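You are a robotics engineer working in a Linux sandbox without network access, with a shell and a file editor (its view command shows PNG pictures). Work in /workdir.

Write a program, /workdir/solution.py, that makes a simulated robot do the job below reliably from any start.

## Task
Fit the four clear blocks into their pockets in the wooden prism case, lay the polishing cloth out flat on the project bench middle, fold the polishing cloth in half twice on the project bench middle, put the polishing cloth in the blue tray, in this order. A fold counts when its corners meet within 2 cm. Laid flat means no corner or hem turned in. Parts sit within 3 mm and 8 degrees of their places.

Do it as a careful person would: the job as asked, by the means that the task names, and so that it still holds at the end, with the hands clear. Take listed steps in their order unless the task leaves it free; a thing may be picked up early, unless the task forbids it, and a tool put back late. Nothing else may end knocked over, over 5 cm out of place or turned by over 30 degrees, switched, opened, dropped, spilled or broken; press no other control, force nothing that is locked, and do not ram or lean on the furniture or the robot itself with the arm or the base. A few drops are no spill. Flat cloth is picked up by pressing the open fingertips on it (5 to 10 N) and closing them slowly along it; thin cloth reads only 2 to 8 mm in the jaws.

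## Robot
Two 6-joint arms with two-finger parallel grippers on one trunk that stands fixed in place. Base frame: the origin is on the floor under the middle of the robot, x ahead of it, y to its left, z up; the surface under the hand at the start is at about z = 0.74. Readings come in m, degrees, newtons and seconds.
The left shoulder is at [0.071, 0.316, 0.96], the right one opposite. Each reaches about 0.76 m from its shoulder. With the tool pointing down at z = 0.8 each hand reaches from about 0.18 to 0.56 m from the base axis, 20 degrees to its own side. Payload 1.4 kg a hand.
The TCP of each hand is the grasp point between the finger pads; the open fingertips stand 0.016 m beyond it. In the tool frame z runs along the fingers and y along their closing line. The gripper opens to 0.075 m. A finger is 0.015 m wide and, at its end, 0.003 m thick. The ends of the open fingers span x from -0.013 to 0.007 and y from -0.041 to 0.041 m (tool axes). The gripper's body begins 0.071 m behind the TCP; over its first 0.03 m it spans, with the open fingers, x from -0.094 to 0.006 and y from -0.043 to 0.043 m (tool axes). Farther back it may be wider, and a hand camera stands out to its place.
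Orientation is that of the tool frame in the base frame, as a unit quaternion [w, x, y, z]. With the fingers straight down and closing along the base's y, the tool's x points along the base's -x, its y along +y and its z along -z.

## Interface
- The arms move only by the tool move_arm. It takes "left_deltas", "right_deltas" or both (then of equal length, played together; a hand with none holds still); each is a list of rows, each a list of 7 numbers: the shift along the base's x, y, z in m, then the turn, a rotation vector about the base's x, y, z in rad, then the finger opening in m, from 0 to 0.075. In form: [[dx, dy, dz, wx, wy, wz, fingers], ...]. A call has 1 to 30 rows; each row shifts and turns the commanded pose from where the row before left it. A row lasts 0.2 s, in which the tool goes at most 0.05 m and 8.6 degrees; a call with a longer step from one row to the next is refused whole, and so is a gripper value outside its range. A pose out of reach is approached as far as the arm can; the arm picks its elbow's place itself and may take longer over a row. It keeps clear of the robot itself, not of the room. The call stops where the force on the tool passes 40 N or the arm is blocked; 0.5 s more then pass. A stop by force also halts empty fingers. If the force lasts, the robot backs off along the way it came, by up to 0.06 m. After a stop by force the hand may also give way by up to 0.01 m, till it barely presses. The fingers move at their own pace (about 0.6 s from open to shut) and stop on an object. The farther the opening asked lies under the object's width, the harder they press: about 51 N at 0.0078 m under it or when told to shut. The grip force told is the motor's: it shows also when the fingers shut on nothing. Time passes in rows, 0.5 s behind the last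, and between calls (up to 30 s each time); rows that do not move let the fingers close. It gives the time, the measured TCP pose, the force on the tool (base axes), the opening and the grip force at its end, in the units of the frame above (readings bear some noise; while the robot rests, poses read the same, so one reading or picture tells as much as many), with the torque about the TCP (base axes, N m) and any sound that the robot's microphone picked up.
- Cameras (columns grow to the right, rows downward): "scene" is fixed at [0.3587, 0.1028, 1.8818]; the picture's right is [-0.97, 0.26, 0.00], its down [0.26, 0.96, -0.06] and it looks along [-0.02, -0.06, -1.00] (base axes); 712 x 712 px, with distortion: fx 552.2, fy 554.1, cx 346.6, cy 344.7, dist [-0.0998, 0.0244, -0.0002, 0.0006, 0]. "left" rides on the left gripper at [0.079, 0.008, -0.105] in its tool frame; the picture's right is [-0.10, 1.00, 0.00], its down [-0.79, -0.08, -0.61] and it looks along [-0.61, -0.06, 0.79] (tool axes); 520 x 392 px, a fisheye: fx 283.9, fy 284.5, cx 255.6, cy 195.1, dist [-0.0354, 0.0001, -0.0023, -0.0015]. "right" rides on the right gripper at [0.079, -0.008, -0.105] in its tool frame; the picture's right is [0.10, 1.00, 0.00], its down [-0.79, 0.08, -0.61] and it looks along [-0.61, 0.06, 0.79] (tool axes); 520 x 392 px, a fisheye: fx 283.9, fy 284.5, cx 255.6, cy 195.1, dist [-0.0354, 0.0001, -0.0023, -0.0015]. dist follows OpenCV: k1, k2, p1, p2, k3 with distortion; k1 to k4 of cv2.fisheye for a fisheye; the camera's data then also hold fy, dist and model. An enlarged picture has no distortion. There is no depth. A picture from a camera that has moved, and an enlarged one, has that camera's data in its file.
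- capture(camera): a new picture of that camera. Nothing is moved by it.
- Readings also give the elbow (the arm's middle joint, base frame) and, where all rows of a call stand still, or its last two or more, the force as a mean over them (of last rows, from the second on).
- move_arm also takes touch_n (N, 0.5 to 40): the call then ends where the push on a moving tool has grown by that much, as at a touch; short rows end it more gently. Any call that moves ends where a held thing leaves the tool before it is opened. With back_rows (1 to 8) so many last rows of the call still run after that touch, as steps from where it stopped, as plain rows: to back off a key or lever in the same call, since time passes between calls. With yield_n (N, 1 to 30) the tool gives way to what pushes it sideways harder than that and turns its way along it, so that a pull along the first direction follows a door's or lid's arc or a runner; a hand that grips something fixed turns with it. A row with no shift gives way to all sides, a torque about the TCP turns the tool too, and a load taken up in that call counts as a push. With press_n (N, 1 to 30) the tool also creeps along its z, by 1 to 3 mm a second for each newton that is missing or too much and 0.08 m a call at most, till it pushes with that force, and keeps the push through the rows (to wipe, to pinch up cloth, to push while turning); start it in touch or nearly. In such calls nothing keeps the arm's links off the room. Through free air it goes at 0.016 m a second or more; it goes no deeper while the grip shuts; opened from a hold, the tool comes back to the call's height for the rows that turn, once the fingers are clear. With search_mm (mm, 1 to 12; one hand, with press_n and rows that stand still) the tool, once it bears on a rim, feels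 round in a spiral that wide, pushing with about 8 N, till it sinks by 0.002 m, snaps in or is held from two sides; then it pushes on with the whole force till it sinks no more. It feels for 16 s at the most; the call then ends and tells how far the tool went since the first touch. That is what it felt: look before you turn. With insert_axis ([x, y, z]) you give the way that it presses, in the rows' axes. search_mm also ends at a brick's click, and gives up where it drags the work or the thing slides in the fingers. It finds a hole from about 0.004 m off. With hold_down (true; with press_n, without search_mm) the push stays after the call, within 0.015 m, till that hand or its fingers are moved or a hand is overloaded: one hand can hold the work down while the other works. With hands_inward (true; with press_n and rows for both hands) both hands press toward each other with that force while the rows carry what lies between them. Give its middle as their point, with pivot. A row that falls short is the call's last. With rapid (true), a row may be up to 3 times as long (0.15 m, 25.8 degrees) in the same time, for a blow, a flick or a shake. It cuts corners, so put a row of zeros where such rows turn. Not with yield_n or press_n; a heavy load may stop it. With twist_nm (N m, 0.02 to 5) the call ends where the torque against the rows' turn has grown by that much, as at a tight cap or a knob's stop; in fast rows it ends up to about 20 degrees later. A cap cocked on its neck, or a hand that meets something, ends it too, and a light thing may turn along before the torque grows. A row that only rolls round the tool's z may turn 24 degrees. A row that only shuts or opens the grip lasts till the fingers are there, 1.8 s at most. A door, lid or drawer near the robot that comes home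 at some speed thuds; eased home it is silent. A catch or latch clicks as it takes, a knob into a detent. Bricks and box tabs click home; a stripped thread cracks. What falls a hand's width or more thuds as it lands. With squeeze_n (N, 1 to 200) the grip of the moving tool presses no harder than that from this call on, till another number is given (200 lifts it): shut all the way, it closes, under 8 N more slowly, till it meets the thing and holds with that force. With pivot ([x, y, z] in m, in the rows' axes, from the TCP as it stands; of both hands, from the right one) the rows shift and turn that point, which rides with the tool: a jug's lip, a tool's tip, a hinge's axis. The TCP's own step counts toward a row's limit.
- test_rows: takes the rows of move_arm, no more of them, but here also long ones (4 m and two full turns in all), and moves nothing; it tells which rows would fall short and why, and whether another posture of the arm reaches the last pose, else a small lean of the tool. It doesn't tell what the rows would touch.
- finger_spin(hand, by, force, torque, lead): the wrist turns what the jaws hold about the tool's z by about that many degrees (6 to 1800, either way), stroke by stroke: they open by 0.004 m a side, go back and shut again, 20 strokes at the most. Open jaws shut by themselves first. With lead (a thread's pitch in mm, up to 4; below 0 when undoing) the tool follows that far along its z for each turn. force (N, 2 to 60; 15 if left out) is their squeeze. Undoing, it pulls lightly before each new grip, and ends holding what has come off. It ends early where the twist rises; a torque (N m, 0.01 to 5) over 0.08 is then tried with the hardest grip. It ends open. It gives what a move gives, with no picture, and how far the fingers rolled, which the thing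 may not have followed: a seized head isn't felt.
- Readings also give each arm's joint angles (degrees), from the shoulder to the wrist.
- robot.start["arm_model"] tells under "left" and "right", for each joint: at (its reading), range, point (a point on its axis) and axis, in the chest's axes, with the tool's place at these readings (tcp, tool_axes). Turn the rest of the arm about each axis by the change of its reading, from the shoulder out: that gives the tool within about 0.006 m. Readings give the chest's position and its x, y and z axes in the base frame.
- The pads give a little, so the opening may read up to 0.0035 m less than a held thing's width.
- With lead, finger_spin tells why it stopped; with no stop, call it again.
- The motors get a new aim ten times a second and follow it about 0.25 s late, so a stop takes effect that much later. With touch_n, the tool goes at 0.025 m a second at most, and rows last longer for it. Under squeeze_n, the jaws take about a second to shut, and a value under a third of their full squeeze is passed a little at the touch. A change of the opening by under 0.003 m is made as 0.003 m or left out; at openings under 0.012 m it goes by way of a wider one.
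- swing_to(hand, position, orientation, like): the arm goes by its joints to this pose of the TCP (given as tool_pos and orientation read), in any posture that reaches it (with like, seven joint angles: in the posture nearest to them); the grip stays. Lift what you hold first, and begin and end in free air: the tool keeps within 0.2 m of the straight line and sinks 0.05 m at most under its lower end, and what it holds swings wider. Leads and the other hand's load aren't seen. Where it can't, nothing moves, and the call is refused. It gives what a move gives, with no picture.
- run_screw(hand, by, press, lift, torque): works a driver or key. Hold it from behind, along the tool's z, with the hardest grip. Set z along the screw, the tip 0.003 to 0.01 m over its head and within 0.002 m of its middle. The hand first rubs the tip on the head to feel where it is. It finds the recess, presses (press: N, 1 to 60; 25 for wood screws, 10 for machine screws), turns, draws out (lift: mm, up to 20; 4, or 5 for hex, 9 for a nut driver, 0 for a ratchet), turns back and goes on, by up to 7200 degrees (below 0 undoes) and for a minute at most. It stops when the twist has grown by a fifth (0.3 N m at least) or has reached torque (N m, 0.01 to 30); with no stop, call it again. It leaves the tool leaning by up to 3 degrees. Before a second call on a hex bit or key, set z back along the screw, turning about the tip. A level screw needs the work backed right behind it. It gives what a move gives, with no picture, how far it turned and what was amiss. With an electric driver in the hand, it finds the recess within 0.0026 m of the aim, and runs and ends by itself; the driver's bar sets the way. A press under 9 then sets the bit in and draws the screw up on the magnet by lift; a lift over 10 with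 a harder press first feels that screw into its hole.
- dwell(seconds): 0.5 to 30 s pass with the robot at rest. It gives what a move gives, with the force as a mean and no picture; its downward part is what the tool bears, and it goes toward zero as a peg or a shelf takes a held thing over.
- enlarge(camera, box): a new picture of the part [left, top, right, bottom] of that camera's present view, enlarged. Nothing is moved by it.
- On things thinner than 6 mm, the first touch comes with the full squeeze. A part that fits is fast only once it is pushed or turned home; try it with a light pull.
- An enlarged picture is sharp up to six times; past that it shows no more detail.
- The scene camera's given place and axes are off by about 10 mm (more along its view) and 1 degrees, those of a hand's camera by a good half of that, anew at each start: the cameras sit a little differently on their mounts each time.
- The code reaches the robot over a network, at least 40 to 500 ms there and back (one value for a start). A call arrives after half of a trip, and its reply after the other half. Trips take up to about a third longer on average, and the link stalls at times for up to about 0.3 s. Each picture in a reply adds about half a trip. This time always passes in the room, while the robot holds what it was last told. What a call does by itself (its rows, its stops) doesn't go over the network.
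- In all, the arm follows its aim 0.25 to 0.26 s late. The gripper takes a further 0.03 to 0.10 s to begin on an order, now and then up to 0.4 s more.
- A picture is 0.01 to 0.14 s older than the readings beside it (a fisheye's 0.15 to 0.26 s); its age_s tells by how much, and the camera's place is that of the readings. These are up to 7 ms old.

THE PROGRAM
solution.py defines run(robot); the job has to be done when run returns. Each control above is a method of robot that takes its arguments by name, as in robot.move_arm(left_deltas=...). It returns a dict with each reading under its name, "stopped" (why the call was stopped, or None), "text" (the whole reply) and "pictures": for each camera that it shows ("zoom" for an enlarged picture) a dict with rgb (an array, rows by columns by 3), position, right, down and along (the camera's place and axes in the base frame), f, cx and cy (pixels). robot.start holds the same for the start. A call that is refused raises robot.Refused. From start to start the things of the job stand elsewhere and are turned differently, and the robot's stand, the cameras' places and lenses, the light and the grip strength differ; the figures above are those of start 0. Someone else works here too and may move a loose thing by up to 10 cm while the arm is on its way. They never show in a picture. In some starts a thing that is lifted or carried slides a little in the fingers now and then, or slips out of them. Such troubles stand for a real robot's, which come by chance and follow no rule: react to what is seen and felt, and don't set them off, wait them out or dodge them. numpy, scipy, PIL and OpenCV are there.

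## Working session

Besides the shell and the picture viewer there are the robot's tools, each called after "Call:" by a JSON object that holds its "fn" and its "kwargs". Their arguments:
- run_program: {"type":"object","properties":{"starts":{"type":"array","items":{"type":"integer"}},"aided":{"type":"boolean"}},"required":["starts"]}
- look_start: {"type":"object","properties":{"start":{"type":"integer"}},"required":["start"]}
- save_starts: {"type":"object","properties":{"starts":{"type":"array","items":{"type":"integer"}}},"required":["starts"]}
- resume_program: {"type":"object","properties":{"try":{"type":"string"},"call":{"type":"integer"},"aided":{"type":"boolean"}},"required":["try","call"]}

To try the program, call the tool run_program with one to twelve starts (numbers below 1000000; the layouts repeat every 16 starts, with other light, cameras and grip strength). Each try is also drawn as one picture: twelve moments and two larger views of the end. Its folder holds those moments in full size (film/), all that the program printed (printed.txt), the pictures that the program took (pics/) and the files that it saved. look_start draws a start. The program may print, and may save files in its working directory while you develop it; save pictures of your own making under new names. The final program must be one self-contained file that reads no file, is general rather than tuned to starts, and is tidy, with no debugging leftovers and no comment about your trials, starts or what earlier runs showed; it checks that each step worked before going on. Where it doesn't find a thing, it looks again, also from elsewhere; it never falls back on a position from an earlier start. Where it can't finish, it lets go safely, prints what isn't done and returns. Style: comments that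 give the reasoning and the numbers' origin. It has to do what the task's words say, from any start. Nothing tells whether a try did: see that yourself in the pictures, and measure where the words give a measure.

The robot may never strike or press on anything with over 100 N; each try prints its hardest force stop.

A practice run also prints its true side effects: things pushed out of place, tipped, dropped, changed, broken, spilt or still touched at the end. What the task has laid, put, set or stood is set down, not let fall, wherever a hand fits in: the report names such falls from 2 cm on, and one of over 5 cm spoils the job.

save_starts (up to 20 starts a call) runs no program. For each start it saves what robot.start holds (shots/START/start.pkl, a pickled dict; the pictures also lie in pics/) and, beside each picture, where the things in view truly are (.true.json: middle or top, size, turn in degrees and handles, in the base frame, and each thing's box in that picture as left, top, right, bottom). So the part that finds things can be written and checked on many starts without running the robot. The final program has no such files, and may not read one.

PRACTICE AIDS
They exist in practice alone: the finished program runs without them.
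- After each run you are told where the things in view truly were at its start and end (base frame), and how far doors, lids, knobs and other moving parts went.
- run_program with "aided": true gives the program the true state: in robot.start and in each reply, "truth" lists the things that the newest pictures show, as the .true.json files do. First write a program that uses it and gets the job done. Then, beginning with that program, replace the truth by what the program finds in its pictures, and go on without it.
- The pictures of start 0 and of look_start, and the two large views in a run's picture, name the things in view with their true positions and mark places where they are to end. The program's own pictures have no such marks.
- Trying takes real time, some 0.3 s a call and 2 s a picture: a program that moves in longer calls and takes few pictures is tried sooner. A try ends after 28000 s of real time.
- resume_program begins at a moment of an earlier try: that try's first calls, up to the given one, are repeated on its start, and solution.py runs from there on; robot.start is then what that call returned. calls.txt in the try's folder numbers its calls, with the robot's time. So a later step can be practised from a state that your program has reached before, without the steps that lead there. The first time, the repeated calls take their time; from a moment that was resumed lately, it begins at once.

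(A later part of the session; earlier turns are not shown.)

```bash
cd /workdir; cat src/dev.py src/e32.py; cat src/b_motion.py; cat build.sh mk.sh; cat src/cm.py
```

```text
# ---- development only
import pickle as _pk, time as _tm
class Rec:
    """wraps the robot; logs all replies"""
    def __init__(s, robot):
        s.r=robot; s.start=robot.start; s.Refused=robot.Refused; s.n=0; s.f=open('log.pkl','wb'); s.truth={}
        s.keep('start',{},robot.start); s.t0=_tm.time()
    def keep(s,name,kw,r):
        for t in r.get('truth',[]): s.truth[t['name']]=t
        d={k:v for k,v in r.items() if k!='pictures'}
        d['pictures']={c:{a:b for a,b in p.items() if a!='rgb'} for c,p in r.get('pictures',{}).items()}
        _pk.dump((s.n,name,kw,d),s.f); s.f.flush()
    def note(s,_n,**kw):
        _pk.dump((s.n,'note:'+_n,kw,{}),s.f); s.f.flush()
    def __getattr__(s,name):
        f=getattr(s.r,name)
        def g(**kw):
            r=f(**kw); s.n+=1; s.last=r; s.keep(name,kw,r); return r
        return g
np.set_printoptions(precision=4,suppress=True,linewidth=170)
_LOG=[None]
def log(*a):
    if _LOG[0] is None: _LOG[0]=open('log.txt','w')
    print(*a,file=_LOG[0]); _LOG[0].flush()
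S6=vec(1e3,1e3,1e3,57.3,57.3,57.3)
def szoom(rig,c,half):
    u=rig.scene.project(vec(*c)); k=half*rig.scene.f[0]/np.linalg.norm(rig.scene.T[:3,3]-vec(*c))
    return rig.robot.enlarge(camera='scene',box=[int(v) for v in np.clip(np.r_[u-k,u+k],0,711)])
def quick(robot):
    """Rig and Place with a stored calibration (or a new one); also after a resume. -> robot,rig,place,start number"""
    resumed='scene' not in robot.start.get('pictures',{}) or robot.start.get('t',0)>0
    class Shim:
        def __getattr__(s,n): return getattr(robot,n)
    shim=Shim()
    if resumed:
        st=dict(robot.dwell(seconds=0.5)); st['pictures']={c:robot.capture(camera=c)['pictures'][c] for c in ('scene','left','right')}; shim.start=st
    rb=Rec(shim); rig=Rig(rb)
    if resumed:
        for h in rig.hands:
            h.grip=0.0 if h.opening<0.008 else h.opening
            rig.reset_command(h)
    place=Place(rig); key=tuple(np.round(rb.start['pictures']['scene']['position'],3).tolist())
    if key in CALS:
        s,hands,scene,corner=CALS[key]
        for h,c in zip(rig.hands,hands):
            q=h.joints(h.aim); h.base,h.offsets,h.mount=[np.array(a) for a in c]; h.aim=h.pose_at(q)
        rig.scene.T=np.array(scene)
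        place.room.front,place.room.left=corner or find_bench_corner(rig.look())
    else:
        s=KEYS.get(key); place.get_ready()
    rb.note('cal',hands=[(h.base,h.offsets,h.mount) for h in rig.hands],scene=rig.scene.T,front=place.room.front,left=place.room.left)
    return rb,rig,place,s
def truth_log(rig,tag,lie=None):
    t=rig.robot.truth.get('polishing cloth')
    extra=''
    if lie is not None:
        q,flaw=lie.quadrangle(); extra=f'share {lie.share:.2f} quad {(side_lengths(q)*1e3).round()} flaw {flaw*1e3:.0f}'
    if t:
        C=np.array(t['own_corners']); D=cdist(C,C)*1e3
        extra+=f" open {t['lies_open']} top {t['top_z']} mid {C.mean(0)[:2].round(3)} d01,23,12,03,02,13 {np.array([D[0,1],D[2,3],D[1,2],D[0,3],D[0,2],D[1,3]]).round()}"
        if tag in('hang','fold1','turned','fold2','tray','shoved'): extra+=f' C {((C-C.mean(0))*1e3).round().astype(int).tolist()}'
    log(rig.robot.n,'==',tag,extra,[h.opening for h in rig.hands] if tag=='hang' else '')
def fold_log(rig,tag,poses):
    rig.look(rig.right); C=np.array(rig.robot.truth['polishing cloth']['own_corners']); D=cdist(C,C)*1e3
    P=[fingertip(T) for T in poses.values()]; a=heading(P[1]-P[0]); R=np.array([along(a-math.pi/2),along(a),EZ]); o=(P[0]+P[1])/2*vec(1,1,0)+EZ*BENCH_Z
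    log('   ',rig.robot.n,tag,[h.opening for h in poses],((C-o)@R.T*1e3).round().astype(int).tolist(),np.array([D[0,1],D[2,3],D[1,2],D[0,3],D[0,2],D[1,3]]).round())
def run(robot):
    robot,rig,place,s=quick(robot); job=ClothJob(place)
    try:
        job.make_room()
        job.put_away(job.fold_twice(job.centre(job.lay_out())))
    except Exception:
        import traceback; log(traceback.format_exc())
    log('end',robot.n,_tm.time()-robot.t0)


# ---------------------------------------------------------------------------
# Moving the arms
# ---------------------------------------------------------------------------

class Trouble(Exception):
    """A step that cannot be finished."""


# Where the camera sits on the left tool, from the robot's description.
CAMERA_AXES = np.array([[-0.0975, 0.9952, 0.0], [-0.7869, -0.0771, -0.6122], [-0.6093, -0.0597, 0.7907]])
CAMERA_MOUNT = pose(Rotation.from_matrix(CAMERA_AXES.T).as_matrix(), (0.0793, 0.0077, -0.1046))
# Measured on this kind of arm, joint by joint: friction leaves the motor this far short of its
# command, and the gears' play leaves the link this far short of the motor.
STICKING = vec(0.22, 0.8, 0.48, 0.35, 0.34, 0.35) * DEG
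GEAR_PLAY = vec(0.145, 0.055, 0.0, 0.0, 0.07, 0.03) * DEG
LAG = STICKING + GEAR_PLAY
STIFFNESS = vec(80, 80, 80, 10, 10, 10)     # N m for each rad that a joint is held off its command


class Hand:
    """One arm. `at` is where its tool truly is, `aim` where it was last sent. Each joint's command
    runs ahead of the aim by `lead`, in the way that the joint moves, to make up for its lag."""

    def __init__(self, side, reply):
        self.side = side
        self.sign = 1 if side == "left" else -1
        self.shoulder = JOINT_POINTS[0] * vec(1, self.sign, 1)
        self.mount = CAMERA_MOUNT if side == "left" else MIRROR @ CAMERA_MOUNT @ np.diag([-1.0, 1, 1, 1])
        self.drawn_mount = self.mount
        self.lens = View(reply["pictures"][side])
        self.base = np.eye(4)       # how the arm as a whole is out of place, and each joint's zero
        self.offsets = np.zeros(6)
        self.gear_side = np.zeros(6)
        self.lead = np.zeros(6)
        self.motors = None
        self.grip = OPEN
        self.read(reply)
        self.command = self.aim = self.reading

    def read(self, reply):
        w, x, y, z = reply[self.side + "_orientation"]
        self.reading = pose(Rotation.from_quat([x, y, z, w]).as_matrix(), reply[self.side + "_tool_pos"])
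        self.opening = reply[self.side + "_opening"]
        self.force = np.array(reply.get(self.side + "_mean force", reply[self.side + "_force"]), float)
        motors = joints_for(self.side, self.reading)
        if self.motors is not None:
            self.gear_side = np.clip(self.gear_side + (motors - self.motors) / (0.13 * DEG), -1, 1)
        self.motors = motors

    @property
    def links(self):
        """The joint angles, but for the offsets that calibration finds."""
        return self.motors - GEAR_PLAY * self.gear_side

    @property
    def at(self):
        return self.pose_at(self.links)

    def pose_at(self, q):
        return self.base @ forward(self.side, q + self.offsets)

    def joints(self, T):
        return joints_for(self.side, inverse(self.base) @ T) - self.offsets

    def own_view(self, picture):
        """A picture just taken by this hand's camera, with the fingers and their rail masked."""
        view = View(picture)
        view.T, view.links = self.at @ self.mount, self.links
        view.blind = np.zeros(view.rgb.shape[:2], np.uint8)
        rail = np.array([[x, y, -0.056] for x in (0.006, -0.03) for y in np.linspace(-0.065, 0.065, 7)])
        for part in fingers_at(self.opening) + [np.r_[rail, rail - 0.05 * EZ]]:
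            padded = (part[:, None] + 0.0012 * np.r_[np.eye(3), -np.eye(3)]).reshape(-1, 3)
            pixels = np.clip(view.project(apply(self.at, padded)), -2e4, 2e4)
            cv2.fillConvexPoly(view.blind, cv2.convexHull(np.round(pixels).astype(np.int32)), 1)
        view.blind[ndimage.binary_dilation(view.rgb.max(2) == 0, iterations=3)] = 1      # the lens's black corners
        return view

    def reaches(self, *poses, margin=2 * DEG):
        return all(spare(q) >= margin and self_clearance(q) > 0 for q in map(self.joints, poses))

    def bulk(self, T):
        """The hand and forearm at T, as the middles and radii of balls that cover them."""
        frames = link_frames(self.joints(T))
        elbow, wrist, palm = (apply(frames[i], JOINT_POINTS[i + 1]) * vec(1, self.sign, 1) for i in (1, 2, 3))
        return (np.r_[apply(T, HAND_OUTLINE), np.linspace(elbow, wrist, 6), [palm]],
                np.r_[np.full(len(HAND_OUTLINE), 0.008), np.full(7, 0.05)])

    def pressing(self, T, newtons):
        """The aim at which fingertips that rest on the bench at T press straight down, without sliding."""
        q = self.joints(T)
        heights = vec(*(apply(self.pose_at(q + 1e-4 * e), TIP * EZ)[2] for e in np.eye(6)))
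        return self.pose_at(q - newtons * (heights - apply(T, TIP * EZ)[2]) / 1e-4 / STIFFNESS)

    def next_command(self, T):
        """Takes T as the new aim. A joint's lead changes sides within about 0.15 degrees of travel."""
        q = self.joints(T)
        travel = q - self.joints(self.aim)
        limit = np.maximum(LAG, np.abs(self.lead) - np.abs(travel) / 4)
        self.lead = np.clip(self.lead + travel * LAG / (0.075 * DEG), -limit, limit)
        self.aim = T
        return forward(self.side, np.clip(q + self.lead, JOINT_LOW, JOINT_HIGH))

    def trim_lead(self):
        """Sets the leads so that the joints that are still off their aim move onto it."""
        error = self.joints(self.aim) - self.links
        way = np.sign(error)
        wanted = way * np.maximum(0.85 * LAG, way * (self.lead + 0.85 * error))
        self.lead = np.where(np.abs(error) > vec(0.025, 0.03, 0.04, 0.07, 0.07, 0.12) * DEG, wanted, self.lead)


def space_between(first, second):
    return (cdist(first[0], second[0]) - first[1][:, None] - second[1]).min()


def between(A, B, share):
    return nudged(A, gap(A, B) * share)


def rows_needed(A, B, speed):
    """Rows last 0.2 s and may hold 0.05 m and 8.6 degrees; some of that is left for the lead."""
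    step = gap(A, B)
    return max(1, math.ceil(max(np.linalg.norm(step[:3]) / min(0.2 * speed, 0.04),
                                np.linalg.norm(step[3:]) / (7 * DEG)) - 1e-6))


def line(A, B, speed=0.2, rows=None):
    rows = rows or rows_needed(A, B, speed)
    return [between(A, B, (i + 1) / rows) for i in range(rows)]


def sweep(hand, A, B, speed=0.2):
    """A way from A to B that turns the wrist as the joints allow. The TCP swings round the shoulder;
    where that leaves the reach it follows the joints' own arc, but never goes lower."""
    qa, qb = hand.joints(A), hand.joints(B)
    shoulder = hand.shoulder * vec(1, 1, 0)
    a, b = (vec(np.linalg.norm(p[:2]), heading(p), p[2]) for p in (A[:3, 3] - shoulder, B[:3, 3] - shoulder))
    rows = rows_needed(A, B, speed)
    while True:
        shares = np.arange(1, rows + 1)[:, None] / rows
        arc = [hand.pose_at(q) for q in qa + (qb - qa) * shares]
        way = [pose(T[:3, :3], shoulder + along(azimuth) * radius + EZ * z)
               for T, (radius, azimuth, z) in zip(arc, a + (b - a) * shares)]
        if min(spare(hand.joints(T)) for T in way) < min(DEG, spare(qa), spare(qb)) - 1e-6:
            way = [raised(T, max(0, S[2, 3] - T[2, 3])) for T, S in zip(arc, way)]
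        if all(rows_needed(P, Q, speed) == 1 for P, Q in zip([A] + way, way)) or rows > 150:
            return way
        rows += 1 + rows // 8


def eased(start, way):
    """The way with its last row drawn out over three, so that the arm does not swing past."""
    before = way[-2] if len(way) > 1 else start
    return way[:-1] + [between(before, way[-1], share) for share in (0.62, 0.9, 1.0)]


class Rig:
    """The robot, moved and seen in true base coordinates as far as they are known."""

    def __init__(self, robot):
        self.robot = robot
        self.left, self.right = Hand("left", robot.start), Hand("right", robot.start)
        self.hands = (self.left, self.right)
        self.scene = View(robot.start["pictures"]["scene"])

    def note(self, reply):
        for hand in self.hands:
            hand.read(reply)
        return reply

    def play(self, ways, grips=None, **options):
        """Moves hands through lists of true poses, one a row. `grips` gives a hand one opening,
        or one for each row. Returns why the move was stopped, or None."""
        count = max(len(way) for way in ways.values())
        grips = {hand: np.clip(np.broadcast_to((grips or {}).get(hand, hand.grip), count), 0, OPEN) for hand in ways}
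        done = 0
        while done < count:
            deltas, passed = {hand.side + "_deltas": [] for hand in ways}, {hand: [] for hand in ways}
            for i in range(done, done + math.ceil((count - done) / math.ceil((count - done) / 30))):
                for hand, way in ways.items():
                    step = gap(hand.command, hand.next_command(way[min(i, len(way) - 1)]))
                    step /= max(1, np.linalg.norm(step[:3]) / 0.0495, np.linalg.norm(step[3:]) / (8.5 * DEG))
                    hand.command, hand.grip = nudged(hand.command, step), float(grips[hand][i])
                    deltas[hand.side + "_deltas"].append([float(v) for v in step] + [hand.grip])
                    passed[hand].append((hand.command, hand.aim, hand.lead, hand.grip))
                done = i + 1
            reply = self.note(self.robot.move_arm(**deltas, **options))
            short = re.search(r"(left|right) hand out of reach.*?row (\d+)", reply["text"])
            if reply["stopped"] or short:
                for hand in ways:
                    if short:       # the row that fell short was the call's last
                        hand.command, hand.aim, hand.lead, hand.grip = passed[hand][int(short[2]) - 1]
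                    if not short or short[1] == hand.side:
                        hand.command, hand.aim, hand.lead = hand.reading, hand.at, np.zeros(6)
                return reply["stopped"] or "out of reach"
        return None

    def move(self, hand, *poses, speed=0.2, grip=None, **options):
        """Straight moves through the poses."""
        way = []
        for T in poses:
            way += line(way[-1] if way else hand.aim, T, speed)
        return self.play({hand: eased(hand.aim, way)}, None if grip is None else {hand: grip}, **options)

    def home_in(self, hand, *poses, speed=0.06):
        """Moves through poses that lie along one way. While the joints keep their directions they keep
        their errors too, so what is missed at each pose is allowed for at the next. Gives that miss."""
        miss = np.zeros(3)
        for T in poses:
            if self.move(hand, shifted(T, -miss), speed=speed):
                break
            miss = np.clip(gap(hand.aim, hand.at)[:3], -0.004, 0.004)
        return miss

    def settle(self, *hands, within=0.001, tries=3):
        """Works off what friction has left of the last move."""
        for _ in range(tries):
            errors = {hand: gap(hand.at, hand.aim) for hand in hands}
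            off = [hand for hand, e in errors.items()
                   if np.linalg.norm(e[:3]) > within or np.linalg.norm(e[3:]) > within * 12]
            if not off:
                return
            for hand in off:
                hand.trim_lead()
            self.play({hand: [hand.aim] * 2 for hand in off})

    def set_grip(self, hand, opening, rows=1, **options):
        return self.play({hand: [hand.aim] * rows}, {hand: np.linspace(hand.grip, opening, rows + 1)[1:]}, **options)

    def allows(self, hand, way):
        """Asks the robot whether the hand can go through this way from where it is."""
        stride = max(3, math.ceil(len(way) / 28))
        marks = [hand.command] + [forward(hand.side, hand.joints(T)) for T in way[::-1][::stride][::-1]]
        rows = [[float(v) for v in gap(A, B)] + [hand.grip] for A, B in zip(marks, marks[1:])]
        try:
            return "fall short" not in self.robot.test_rows(**{hand.side + "_deltas": rows})["text"]
        except self.robot.Refused:
            return False

    def reset_command(self, hand):
        """Pressing leaves the command somewhere unknown; swing_to, in free air, sets it outright."""
        x, y, z, w = Rotation.from_matrix(hand.reading[:3, :3]).as_quat()
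        hand.command, hand.aim, hand.lead = hand.reading, hand.at, np.zeros(6)
        self.note(self.robot.swing_to(hand=hand.side, position=hand.command[:3, 3].tolist(),
                                      orientation=[float(v) for v in (w, x, y, z)]))

    def look(self, hand=None, points=None):
        """A new picture by a hand's camera, or by the scene camera; enlarged round any points given."""
        camera, lens = (hand.side, hand.lens) if hand else ("scene", self.scene)
        if points is None:
            picture = self.robot.capture(camera=camera)["pictures"][camera]
        else:
            pixels = lens.pixels_of(apply(inverse(hand.at @ hand.mount if hand else lens.T), points))
            low, high = pixels.min(0), pixels.max(0)
            half = np.clip((high - low).max() / 2, lens.size[0] / 14, lens.size[1] / 2 - 1)
            middle = np.clip((low + high) / 2, half, lens.size - 1 - half)
            box = [int(round(v)) for v in np.r_[middle - half, middle + half]]
            picture = self.robot.enlarge(camera=camera, box=box)["pictures"]["zoom"]
        if hand:
            return hand.own_view(picture)
        view = View(picture)
        view.T = self.scene.T
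        return view
#!/bin/bash
# build.sh eN : library + dev + experiment
cd /workdir; cat src/[a-z]_*.py src/dev.py src/cals.py src/keys.py src/$1.py > solution.py; python3 -m py_compile solution.py && python3 -m pyflakes solution.py 2>/dev/null | head
#!/bin/bash
# mk.sh eN 'python line' : library + eNb.py + line
cd /workdir; (cat src/$1b.py; echo "$2") > src/$1.py; ./build.sh $1
# cloth montage: python3 cm.py run starts... -> rows of the 'lie' views as maps (x up, y left) with true corners
from rp import *
def lie_image(v,low,high,C=None,G=None,size=0.56,step=0.0012):
    c=(low+high)/2; plan=Plan(v,c-size/2,c+size/2,step,BENCH_Z+0.002); im=np.ascontiguousarray((plan.rgb*plan.seen[...,None]).astype(np.uint8).transpose(1,0,2)[::-1,::-1])
    def px(p): u=(np.asarray(p[:2])-plan.low)/step; return (int(im.shape[1]-1-u[1]),int(im.shape[0]-1-u[0]))
    for i,p in enumerate(C if C is not None else []): cv2.circle(im,px(p),7,(0,255,0),1); cv2.putText(im,str(i),(px(p)[0]+8,px(p)[1]),0,.45,(0,120,0))
    for T in G or []:
        p=apply(T,vec(.003,0,TIP)); cv2.line(im,px(p+T[:3,1]*.015),px(p-T[:3,1]*.015),(0,0,255),2)
    return im
def lies_of(run):
    L,cal,rig,V,tr=replay_cal(run); out=[]
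    for n,name,kw,r in L:
        if name=='note:lie': v=V[n]; out.append([v,kw['low'],kw['high'],np.array(v.truth['polishing cloth']['own_corners']) if 'polishing cloth' in v.truth else None,[],kw['tag']+f' #{n}'])
        if name=='note:pair' and out: out[-1][4]=out[-1][4]+list(kw['G'])
    return out
if __name__=='__main__':
    run=sys.argv[1]; ims=[]; labels=[]; rows=[]
    skip=int(os.environ.get('SKIP',0)); size=int(os.environ.get('SIZE',380))
    for s in sys.argv[2:]: rows.append([(lie_image(*o[:5]),f's{s} {o[5]}') for o in lies_of(f'/workdir/runs/{run}_start{s}')][skip:])
    cols=min(int(os.environ.get('COLS',5)),max(map(len,rows)))
    for r in rows:
        r=r+[(np.zeros((9,9,3),np.uint8),'')]*(-len(r)%cols if not os.environ.get('PACK') else 0); ims+=[a for a,b in r]; labels+=[b for a,b in r]
    tile(ims,cols,size,'/workdir/v/a.png',labels)
```

```bash
cd /workdir; ls runs | tail -80; ls src
```

```text
012_start2
012_start3
012_start9
013_start0
014_start0
015_start0
016_start0
017_start0
018_start0
019_start0
020_start0
021_start0
022_start0
023_start0
024_start0
025_start0
026_start0
027_start0
028_start0
029_start0
030_start0
031_start0
032_start0
033_start0
034_start0
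035_start0
035_start1
035_start10
035_start12
035_start13
035_start2
035_start3
035_start4
035_start5
035_start6
035_start7
035_start9
036_start0
037_start0
038_start0
039_start0
040_start0
041_start0
042_start0
043_start0
043_start1
043_start10
043_start12
043_start13
043_start2
043_start3
043_start4
043_start5
043_start6
043_start7
043_start9
044_start0
044_start10
044_start12
044_start2
044_start3
044_start9
045_start0
045_start1
045_start10
045_start11
045_start13
045_start14
045_start15
045_start2
045_start3
045_start6
045_start8
045_start9
046_start0
046_start1
046_start12
046_start2
046_start7
046_start9
a_geom.py
b_motion.py
c_fit.py
cals.py
cm.py
cx.py
d_calib.py
dev.py
e1.py
e10.py
e10b.py
e11.py
e11b.py
e12.py
e12b.py
e13.py
e13b.py
e14.py
e14b.py
e15.py
e15b.py
e16.py
e16b.py
e17.py
e17b.py
e18.py
e18b.py
e19.py
e19b.py
e2.py
e20.py
e20b.py
e21.py
e21b.py
e22.py
e22b.py
e23.py
e23b.py
e24.py
e24b.py
e25.py
e25b.py
e26.py
e27.py
e27b.py
e28.py
e28b.py
e29.py
e29b.py
e3.py
e30.py
e30b.py
e31.py
e31b.py
e32.py
e33.py
e34.py
e4.py
e5.py
e6.py
e7.py
e8.py
e9.py
e_room.py
f_blocks.py
g_plan.py
h_setup.py
hm.py
i_blockjob.py
j_cloth.py
k0.py
k1.py
k_clothhands.py
k_old.txt
keys.py
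l_clothjob.py
l_old.txt
l_old2.txt
load.py
log.txt
m1.py
m2.py
m3.py
m4.py
m5.py
m6.py
m7.py
mont.py
rp.py
t1.py
t10.py
t11.py
t12.py
t13.py
t14.py
t15.py
t16.py
t17.py
t18.py
t19.py
t2.py
t20.py
t21.py
t22.py
t23.py
t24.py
t3.py
t30.py
t31.py
t32.py
t33.py
t34.py
t35.py
t36.py
t4.py
t40.py
t41.py
t42.py
t43.py
t44.py
t5.py
t6.py
t7.py
t8.py
t9.py
z1.py
z10.py
z11.py
z12.py
z13.py
z14.py
z15.py
z16.py
z17.py
z18.py
z19.py
z2.py
z3.py
z4.py
z5.py
z6.py
z7.py
z8.py
z9.py
```

```bash
cd /workdir; for s in 0 12 1; do echo == $s; grep -n -E "laid|fold|hang|down| up |turned|tray|shut" runs/046_start$s/log.txt | tail -42 | cut -c1-230; done; cat src/z19.py; cat src/rp.py | head -60
```

```text
== 0
27: laid -1 0.223 [0.0023, 0.0028] [0.8123257150308228, 0.03224754552022608]
31:   strayed 0
34:   50 right shut [-3.4  0.8  0.7  0.1  0.2 -0.4] F [ 0.12  0.35 10.91] 0.002 50.6 [8. 9.]
35:   50 left shut [-3.3 -1.1 -1.8  0.2  0.8  0.1] F [-0.25 -0.08 10.32] 0.0019 50.8 [ 8. 10.]
36:   up [0.002, 0.0019]
37: laid 1 0.241 [0.002, 0.0019] [0.16094874986741248, 0.9134326330625387]
42:   strayed 0
45:   65 right shut [-3.6  5.   0.4  1.4  0.3 -0.4] F [-0.14  0.87  9.54] 0.0018 50.6 [ 3. 10.]
46:   65 left shut [-5.2 -2.3 -2.8 -0.9  1.1  0.3] F [ 0.27 -1.23  7.77] 0.0018 50.9 [ 3. 10.]
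47:   up [0.0018, 0.0018]
48: laid -1 0.272 [0.0018, 0.0018] [1.0, 1.0]
54: fold 0.0 Lay(middle=array([0.42  , 0.0702, 0.74  ]), heading=1.5707963267948966, way=1, roll=0.5235987755982988, run=0.24) [(90, 10), (90, 0)]
55:   strayed 0
58:   86 right shut [-2.   2.1  0.4 -0.1  0.1 -0.1] F [-0.14  0.23 11.89] 0.0018 51.1 [90. 10.]
59:   86 left shut [-3.3  1.  -2.6  0.3  0.6  0.6] F [ 0.27  0.13 12.05] 0.0019 44.9 [90.  0.]
60:   up [0.0018, 0.0019]
61:    88 up [0.0018, 0.0019] [[147, -177, 12], [-168, -173, 2], [-169, 176, 1], [147, 170, 1]] [315. 316. 349. 347. 474. 466.]
62:    90 hang [0.0018, 0.0019] [[8, -177, 21], [-8, -164, 12], [0, 176, 18], [-4, 170, 25]] [ 22.  10. 340. 347. 353. 334.]
63:    92 down [0.0018, 0.0019] [[147, -176, 13], [152, -169, 1], [144, 180, 2], [143, 171, 4]] [ 15.   9. 349. 347. 356. 340.]
64:97 == fold1 share 0.50 quad [356. 172. 353. 172.] flaw 4 open 0.5 top 0.755 mid [0.501 0.072] d01,23,12,03,02,13 [ 15.   9. 349. 347. 356. 340.] C [[0, -178, 8], [5, -170, -4], [-3, 178, -3], [-4, 169, -1]] 
66:103 == turned share 0.50 quad [173. 349. 174. 352.] flaw 4 open 0.49 top 0.755 mid [ 0.453 -0.04 ] d01,23,12,03,02,13 [ 13.  10. 345. 341. 351. 335.] C [[-173, -26, 8], [-166, -29, -3], [174, 28, -2], [164, 28, -1]] 
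67: fold 3.6 Lay(middle=array([0.41  , 0.0502, 0.74  ]), heading=1.7453292519943295, way=1, roll=0.5585053606381855, run=0.24) [(279, -20), (279, 40)]
68:   strayed 0
71:   107 right shut [-2.2  2.5  1.4 -0.4 -0.  -0.3] F [-0.3  -0.51 21.23] 0.0067 6.1 [-81. -20.]
72:   107 left shut [-3.8  2.7 -3.1  1.   0.6  0.7] F [-1.31  1.27 22.42] 0.0085 49.0 [-81.  39.]
73:   up [0.0025, 0.0054]
74:    109 up [0.0025, 0.0054] [[-147, -90, 12], [-154, -86, 1], [149, -90, 3], [134, -89, 4]] [ 14.  15. 303. 281. 296. 288.]
75:113 == turned share 0.49 quad [173. 348. 173. 341.] flaw 10 open 0.49 top 0.76 mid [ 0.462 -0.037] d01,23,12,03,02,13 [ 14.  15. 347. 323. 338. 332.] C [[-160, -32, 7], [-170, -29, -3], [172, 31, -2], [157, 29, 0]] 
76: fold 3.7 Lay(middle=array([0.41  , 0.0502, 0.74  ]), heading=1.7453292519943295, way=1, roll=0.5585053606381855, run=0.24) [(281, -20), (281, 40)]
77:   strayed 0
80:   117 right shut [-0.2  1.   1.2 -0.6  0.1 -0.9] F [-0.1  -0.66 21.23] 0.0027 51.0 [-79. -20.]
81:   117 left shut [-3.5  4.7 -3.2  0.9  0.8  0.5] F [-1.07  0.87 21.65] 0.0039 13.8 [-79.  39.]
82:   up [0.0027, 0.0035]
83:    119 up [0.0027, 0.0035] [[-152, -83, 12], [-157, -83, 1], [152, -83, 4], [133, -83, 3]] [ 12.  19. 309. 285. 304. 290.]
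84:    121 hang [0.0027, 0.0033] [[-33, -61, 18], [-19, -60, 11], [17, -77, 11], [7, -91, 35]] [16. 30. 39. 53. 53. 47.]
85:    123 down [0.0027, 0.0033] [[114, -54, 1], [149, -54, 1], [159, -80, 2], [136, -87, 1]] [36. 25. 27. 39. 52. 35.]
86:128 == fold2 share 0.28 quad [172. 182. 197. 188.] flaw 25 open 0.28 top 0.758 mid [ 0.5   -0.003] d01,23,12,03,02,13 [36. 24. 28. 40. 53. 35.] C [[-28, 10, -1], [7, 16, -1], [22, -7, 1], [1, -18, -1]] 
90:   138 right shut [ 0.3  3.   0.9  0.3 -0.3 -0.5] F [ 0.06 -0.04 10.76] 0.0044 5.7 [-15.   0.]
91:   up [0.0023]
92:145 == tray share 0.27 quad [175. 181. 199. 173.] flaw 5 open 0.26 top 0.765 mid [ 0.549 -0.21 ] d01,23,12,03,02,13 [ 3. 25. 19. 32. 20. 33.] C [[-9, 7, -2], [-9, 8, 1], [10, 5, 2], [9, -20, -1]] 
93:   tray grip 0.0027 [0.41 0.17 1.23]
94:find tray [0.8527 0.6518 0.6844] 31.616815494402054 0.08287292817679558
== 12
26: laid 1 0.265 [0.0025, 0.0019] [0.2510797211608356, 0.785174836102293]
31:   strayed 0
34:   58 right shut [-1.6  3.8 -0.1  0.4 -0.  -0.1] F [0.56 0.72 9.69] 0.0019 54.0 [ 6. 10.]
35:   58 left shut [-2.4 -1.3 -0.9 -0.1  0.1  0.1] F [-0.39 -0.47 10.44] 0.0049 6.5 [ 6. -2.]
36:   up [0.0019, 0.0015]
37: laid -1 0.257 [0.0017, 0.0015] [1.0, 1.0]
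45:   strayed 0
48:   78 right shut [-2.   2.9  0.4  0.5  0.2 -0.6] F [ 0.82  0.92 10.38] 0.0017 54.6 [-1. 13.]
49:   78 left shut [-5.  -5.1 -1.6 -0.9  0.4  0.3] F [ 0.32 -0.94  9.5 ] 0.0019 54.0 [-1. 10.]
50:   up [0.0017, 0.0019]
51: laid 1 0.268 [0.0017, 0.0019] [1.0, 1.0]
57: fold 4.9 Lay(middle=array([0.42  , 0.1846, 0.74  ]), heading=1.5707963267948966, way=1, roll=0.5235987755982988, run=0.24) [(90, 30), (90, 0)]
58:   strayed 0
61:   99 right shut [-2.1 -3.2  0.5 -1.   0.3 -0.6] F [-0.36 -0.34 11.76] 0.0017 53.8 [90. 28.]
62:   99 left shut [-2.8  0.4 -2.2  0.4  0.5  0.7] F [-0.43  0.13 11.97] 0.0017 54.1 [90.  0.]
63:   up [0.0017, 0.0017]
64:    101 up [0.0017, 0.0017] [[-166, 175, 4], [151, 172, 2], [134, -181, 2], [-158, -169, 11]] [317. 292. 353. 344. 465. 460.]
65:    103 hang [0.0017, 0.0017] [[-28, 175, 16], [-7, 174, 22], [-20, -172, 24], [-31, -161, 21]] [ 22.  16. 346. 336. 347. 336.]
66:    105 down [0.0017, 0.0017] [[152, 171, 1], [152, 169, 3], [139, -184, 3], [136, -162, 1]] [  3.  22. 353. 333. 355. 331.]
67:111 == fold1 share 0.51 quad [177. 355. 174. 357.] flaw 12 open 0.5 top 0.749 mid [0.499 0.184] d01,23,12,03,02,13 [  3.  20. 351. 333. 353. 331.] C [[7, 172, -1], [7, 170, 1], [-6, -181, 2], [-8, -161, -1]] 
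69:118 == turned share 0.51 quad [178. 349. 174. 355.] flaw 9 open 0.5 top 0.75 mid [0.428 0.033] d01,23,12,03,02,13 [  3.  21. 345. 327. 347. 325.] C [[167, 23, -1], [165, 23, 1], [-176, -26, 2], [-156, -19, -1]] 
70: fold 12.9 Lay(middle=array([0.41  , 0.1146, 0.74  ]), heading=1.5707963267948966, way=1, roll=0.5585053606381855, run=0.24) [(99, 30), (279, 25)]
71:   strayed 0
74:   123 right shut [-6.4 -6.  -0.9 -1.7  0.4 -1.3] F [ 0.07 -0.32 20.71] 0.0017 51.5 [99. 30.]
75:   123 left shut [-6.   3.2 -1.6  1.1  1.5  0.5] F [-0.66  0.4  21.82] 0.003 15.8 [-81.  28.]
76:   up [0.0017, 0.0029]
77:    125 up [0.0017, 0.0029] [[144, -89, 1], [142, -89, 3], [-157, -73, 4], [-139, -66, 0]] [  3.  19. 299. 285. 301. 283.]
78:130 == turned share 0.48 quad [176. 335. 172. 336.] flaw 8 open 0.48 top 0.756 mid [0.422 0.032] d01,23,12,03,02,13 [  3.  18. 332. 318. 333. 316.] C [[163, 6, -1], [161, 8, 1], [-170, -12, 2], [-155, -3, -2]] 
79: fold 12.4 Lay(middle=array([0.39  , 0.1146, 0.74  ]), heading=1.5707963267948966, way=1, roll=0.5585053606381855, run=0.24) [(93, 30), (93, -20)]
80:   strayed 0
83:   134 right shut [-2.9 -3.9 -0.9 -1.7 -0.1 -1.2] F [ 0.5  -0.51 19.86] 0.0032 13.4 [93. 30.]
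84:   134 left shut [-1.8  1.9  0.9  0.8  0.9  0.4] F [ 0.2   0.71 21.14] 0.0023 51.4 [ 93. -24.]
85:   up [0.003, 0.0023]
86:    136 up [0.003, 0.0023] [[130, -89, 1], [130, -87, 3], [-146, -75, 5], [-137, -63, 0]] [  3.  16. 276. 268. 276. 268.]
87:    138 hang [0.003, 0.0023] [[-2, -55, 4], [7, -75, 34], [-18, -82, 36], [-7, -70, 33]] [37. 17. 26. 33. 45. 15.]
88:    140 down [0.003, 0.0023] [[168, -62, 1], [138, -79, 15], [126, -88, 1], [136, -75, 11]] [37. 20. 21. 36. 50.  6.]
89:146 == fold2 share 0.27 quad [201. 179. 182. 177.] flaw 23 open 0.27 top 0.758 mid [0.472 0.039] d01,23,12,03,02,13 [38. 20. 21. 36. 50.  7.] C [[26, 14, -6], [-4, -4, 8], [-17, -12, -6], [-6, 1, 4]] 
93:   157 right shut [-3.7 -1.   0.6 -0.9  0.3 -0.6] F [-0.39 -0.74 10.42] 0.0017 54.2 [-7.  0.]
94:   up [0.0017]
95:164 == tray share 0.29 quad [188. 175. 223. 177.] flaw 21 open 0.28 top 0.764 mid [ 0.45  -0.089] d01,23,12,03,02,13 [47. 19.  7. 39. 50. 12.] C [[-16, 29, -4], [7, -12, 1], [12, -12, -4], [-2, -6, 7]] 
96:   tray grip 0.0027 [0.45 0.02 0.36]
97:find tray [0.7944 0.7916 0.6869] 31.358430671281106 0.05511811023622047
== 1
49: fold 2.6 Lay(middle=array([0.41  , 0.1534, 0.74  ]), heading=1.5707963267948966, way=1, roll=0.5585053606381855, run=0.24) [(103, 40), (103, -20)]
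50:   strayed 0
53:   95 right shut [-3.4 -4.8 -7.7 -2.7  0.5 -0.9] F [ 0.32  0.17 18.38] 0.0097 53.1 [103.  39.]
54:   95 left shut [-2.4 -0.7 -0.5  0.3  0.4  0.2] F [-0.36  1.08 22.01] 0.0023 39.1 [103. -20.]
55:   up [0.0094, 0.0023]
56:    97 up [0.0094, 0.0023] [[155, -85, 13], [-149, -90, 4], [-156, -86, 2], [146, -76, 1]] [304. 302.   8.  18. 311. 295.]
57:102 == turned share 0.49 quad [174. 347. 174. 345.] flaw 8 open 0.5 top 0.754 mid [0.434 0.058] d01,23,12,03,02,13 [332. 334.  12.  17. 342. 324.] C [[166, 38, 8], [-156, -43, 0], [-167, -41, -4], [156, 45, -4]] 
58: fold 2.8 Lay(middle=array([0.41  , 0.1534, 0.74  ]), heading=1.5707963267948966, way=1, roll=0.5585053606381855, run=0.24) [(104, 40), (284, 25)]
59:   strayed 0
62:   107 right shut [-2.1 -4.2 -7.6 -2.7  0.4 -0.8] F [ 0.54  0.45 17.74] 0.0088 50.7 [104.  39.]
63:   107 left shut [-3.8  0.1 -2.2  0.3  0.4 -0.1] F [ 0.19 -0.1  21.14] 0.0036 12.2 [-76.  25.]
64:   up [0.0085, 0.0029]
65:    109 up [0.0085, 0.0029] [[152, -85, 12], [-146, -81, 5], [-156, -76, 2], [146, -73, 1]] [297. 302.  12.  17. 308. 292.]
66:114 == turned share 0.49 quad [173. 351. 172. 339.] flaw 10 open 0.49 top 0.755 mid [0.433 0.064] d01,23,12,03,02,13 [332. 336.  12.  17. 342. 326.] C [[167, 32, 7], [-157, -38, 0], [-168, -37, -3], [159, 42, -4]] 
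67: fold 3.0 Lay(middle=array([0.41  , 0.1534, 0.74  ]), heading=1.5707963267948966, way=1, roll=0.5585053606381855, run=0.24) [(103, 40), (283, 25)]
68:   strayed 0
71:   119 right shut [-2.5 -6.9 -8.2 -2.9  0.6 -0.9] F [ 0.67  0.29 18.39] 0.01 52.5 [103.  39.]
72:   119 left shut [-3.   0.4 -1.8  0.5  0.5  0.1] F [-0.03 -0.47 20.39] 0.0085 15.9 [-77.  25.]
73:   up [0.0097, 0.0023]
74:    121 up [0.0097, 0.0023] [[150, -90, 12], [-152, -59, 6], [-163, -54, 2], [144, -79, 1]] [304. 308.  13.  16. 315. 297.]
75:126 == turned share 0.48 quad [172. 351. 172. 335.] flaw 12 open 0.48 top 0.756 mid [0.429 0.07 ] d01,23,12,03,02,13 [330. 336.  13.  17. 342. 325.] C [[168, 22, 8], [-158, -29, 0], [-170, -26, -4], [161, 32, -4]] 
76: fold 3.2 Lay(middle=array([0.41  , 0.1534, 0.74  ]), heading=1.5707963267948966, way=1, roll=0.5585053606381855, run=0.24) [(99, 40), (99, -20)]
77:   strayed 0
81:   132 right shut [-5.3 -4.7 -8.9 -2.3  0.8 -0.7] F [ 0.3  0.5 20.4] 0.0096 50.3 [99. 39.]
82:   132 left shut [-2.5 -1.  -1.  -0.1  0.9  0.6] F [-0.4  0.8 24.3] 0.0027 20.7 [ 99. -22.]
83:   up [0.0094, 0.0026]
84:    134 up [0.0094, 0.0026] [[149, -87, 12], [-145, -79, 6], [-159, -72, 2], [142, -78, 1]] [294. 301.  16.  16. 308. 287.]
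85:139 == turned share 0.49 quad [173. 353. 173. 332.] flaw 12 open 0.48 top 0.757 mid [0.426 0.074] d01,23,12,03,02,13 [328. 338.  19.  16. 346. 321.] C [[169, 16, 8], [-156, -22, 1], [-174, -17, -4], [161, 24, -4]] 
86: fold 3.0 Lay(middle=array([0.41  , 0.1534, 0.74  ]), heading=1.5707963267948966, way=1, roll=0.5585053606381855, run=0.24) [(96, 40), (96, -20)]
87:   strayed 0
90:   144 right shut [-1.  -9.2 -9.9 -3.8  0.1 -1.7] F [ 0.34  0.01 20.72] 0.0049 5.8 [96. 39.]
91:   144 left shut [-6.5  4.3 -1.2  1.4  1.8  0.6] F [-1.1   2.1  25.46] 0.0021 50.8 [ 96. -22.]
92:   up [0.0025, 0.0021]
93:    146 up [0.0025, 0.0021] [[159, -81, 12], [-125, -97, 5], [-148, -88, 1], [151, -71, 1]] [285. 300.  25.  17. 308. 277.]
94:    148 hang [0.0026, 0.0021] [[19, -75, 22], [-14, -103, 49], [-16, -86, 17], [-5, -74, 23]] [51. 17. 36. 24. 37. 40.]
95:    150 down [0.0026, 0.0021] [[160, -84, 17], [108, -97, 1], [158, -94, 1], [158, -82, 2]] [57. 12. 50. 15. 19. 52.]
96:156 == fold2 share 0.28 quad [194. 190. 176. 179.] flaw 13 open 0.28 top 0.761 mid [0.496 0.064] d01,23,12,03,02,13 [57. 12. 51. 15. 19. 53.] C [[14, 5, 12], [-39, -8, -4], [12, -5, -4], [12, 7, -3]] 
100:   166 right shut [-5.7 -5.8 -5.9  0.3  2.2 -1.1] F [-0.28 -0.38 10.27] 0.0031 15.3 [-1.  0.]
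101:   up [0.0029]
102:173 == tray share 0.27 quad [172. 183. 203. 176.] flaw 23 open 0.27 top 0.763 mid [ 0.432 -0.168] d01,23,12,03,02,13 [39.  9. 35. 12. 15. 39.] C [[-7, 7, 9], [13, -24, -4], [2, 9, -4], [-8, 9, -3]] 
103:   tray grip 0.0029 [-0.95  0.12  0.16]
104:find tray [ 0.3183 -0.1186  0.7416] 79.3578874493653 0.8038461538461539
from cm import *
ims=[];labels=[]
for s in (0,12,1):
    L=lies_of(f'/workdir/runs/046_start{s}')
    for o in L:
        if o[5].split()[0] in('fold2','tray'): ims.append(lie_image(*o[:4],size=0.28,step=0.0006)); labels.append(f's{s} {o[5]}')
    o=[o for o in L if o[5].startswith('turned')]; ims.insert(-2,lie_image(*o[-1][:5],size=0.42,step=0.0008)); labels.insert(-2,f's{s} last turned')
tile(ims,6,325,'/workdir/v/a.png',labels)
import sys,json,time,glob; sys.path.insert(0,'/workdir/src'); from load import *
for f in sorted(glob.glob('/workdir/src/[a-z]_*.py'))+['/workdir/src/dev.py']: exec(compile(open(f).read(),f,'exec'))
class Fake: pass
def replay(run,setup=None):
    L=load(run); rb=Fake(); st=dict(L[0][3]); st['pictures']={c:pic(p) for c,p in st['pictures'].items()}; rb.start=st
    rig=Rig(rb); out=[]; truth={t['name']:t for t in st.get('truth',[])}; what=None
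    if setup: setup(rig)
    for n,name,kw,r in L[1:]:
        if name=='note:target': what=kw['what']
        if 'left_tool_pos' in r: rig.note(r)
        truth.update({t['name']:t for t in r.get('truth',[])})
        if name in('capture','enlarge'):
            p=pic(list(r['pictures'].values())[0]); h={'left':rig.left,'right':rig.right}.get(kw['camera'])
            v=h.own_view(p) if h else View(p)
            if not h: v.T=rig.scene.T
            v.what=what; what=None; v.n=n; v.hand=h; v.truth=dict(truth); v.file=p['file']; out.append(v)
    return rig,out,truth
def tpose(t): return level_pose(*t['centre'][:2],BENCH_Z,t['yaw']*DEG)
NAMES={'triangle':'triangular prism','half-round':'half-round block','oblong':'oblong block','round':'round block'}
def replay6(s):
    C=pickle.load(open('/workdir/v/cal6.pkl','rb'))[s]
    def setup(rig):
        for h,c in zip(rig.hands,C[0]): h.base,h.offsets,h.mount=c
        rig.scene.T=C[1]
    return replay(f'/workdir/runs/006_start{s}',setup)+(C,)
def replay_cal(run):
    L=load(run); cal=[kw for n,name,kw,r in L if name=='note:cal'][0]
    def setup(rig):
        for h,c in zip(rig.hands,cal['hands']): h.base,h.offsets,h.mount=c
        rig.scene.T=cal['scene']
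    rig,V,tr=replay(run,setup); return L,cal,rig,{v.n:v for v in V},tr
def draw(v,shape,T,k=1):
    im=cv2.resize(v.rgb,None,fx=k,fy=k,interpolation=cv2.INTER_CUBIC)
    p,_,_=shape.edges(apply(inverse(T),v.T[:3,3]))
    for u in v.project(apply(T,p)): cv2.circle(im,tuple(np.round((u+.5)*k-.5).astype(int)),1,(255,0,0),-1)
    return im
def tile(ims,cols,size,out='v/a.png',labels=None):
    ims=[np.ascontiguousarray(cv2.resize(im,(size,size),interpolation=cv2.INTER_AREA)) for im in ims]
    for im,l in zip(ims,labels or []): cv2.putText(im,str(l),(4,14),0,.5,(255,255,0))
    ims+=[ims[0]*0]*(-len(ims)%cols)
    Image.fromarray(np.vstack([np.hstack(ims[i:i+cols]) for i in range(0,len(ims),cols)])).save(out)
```

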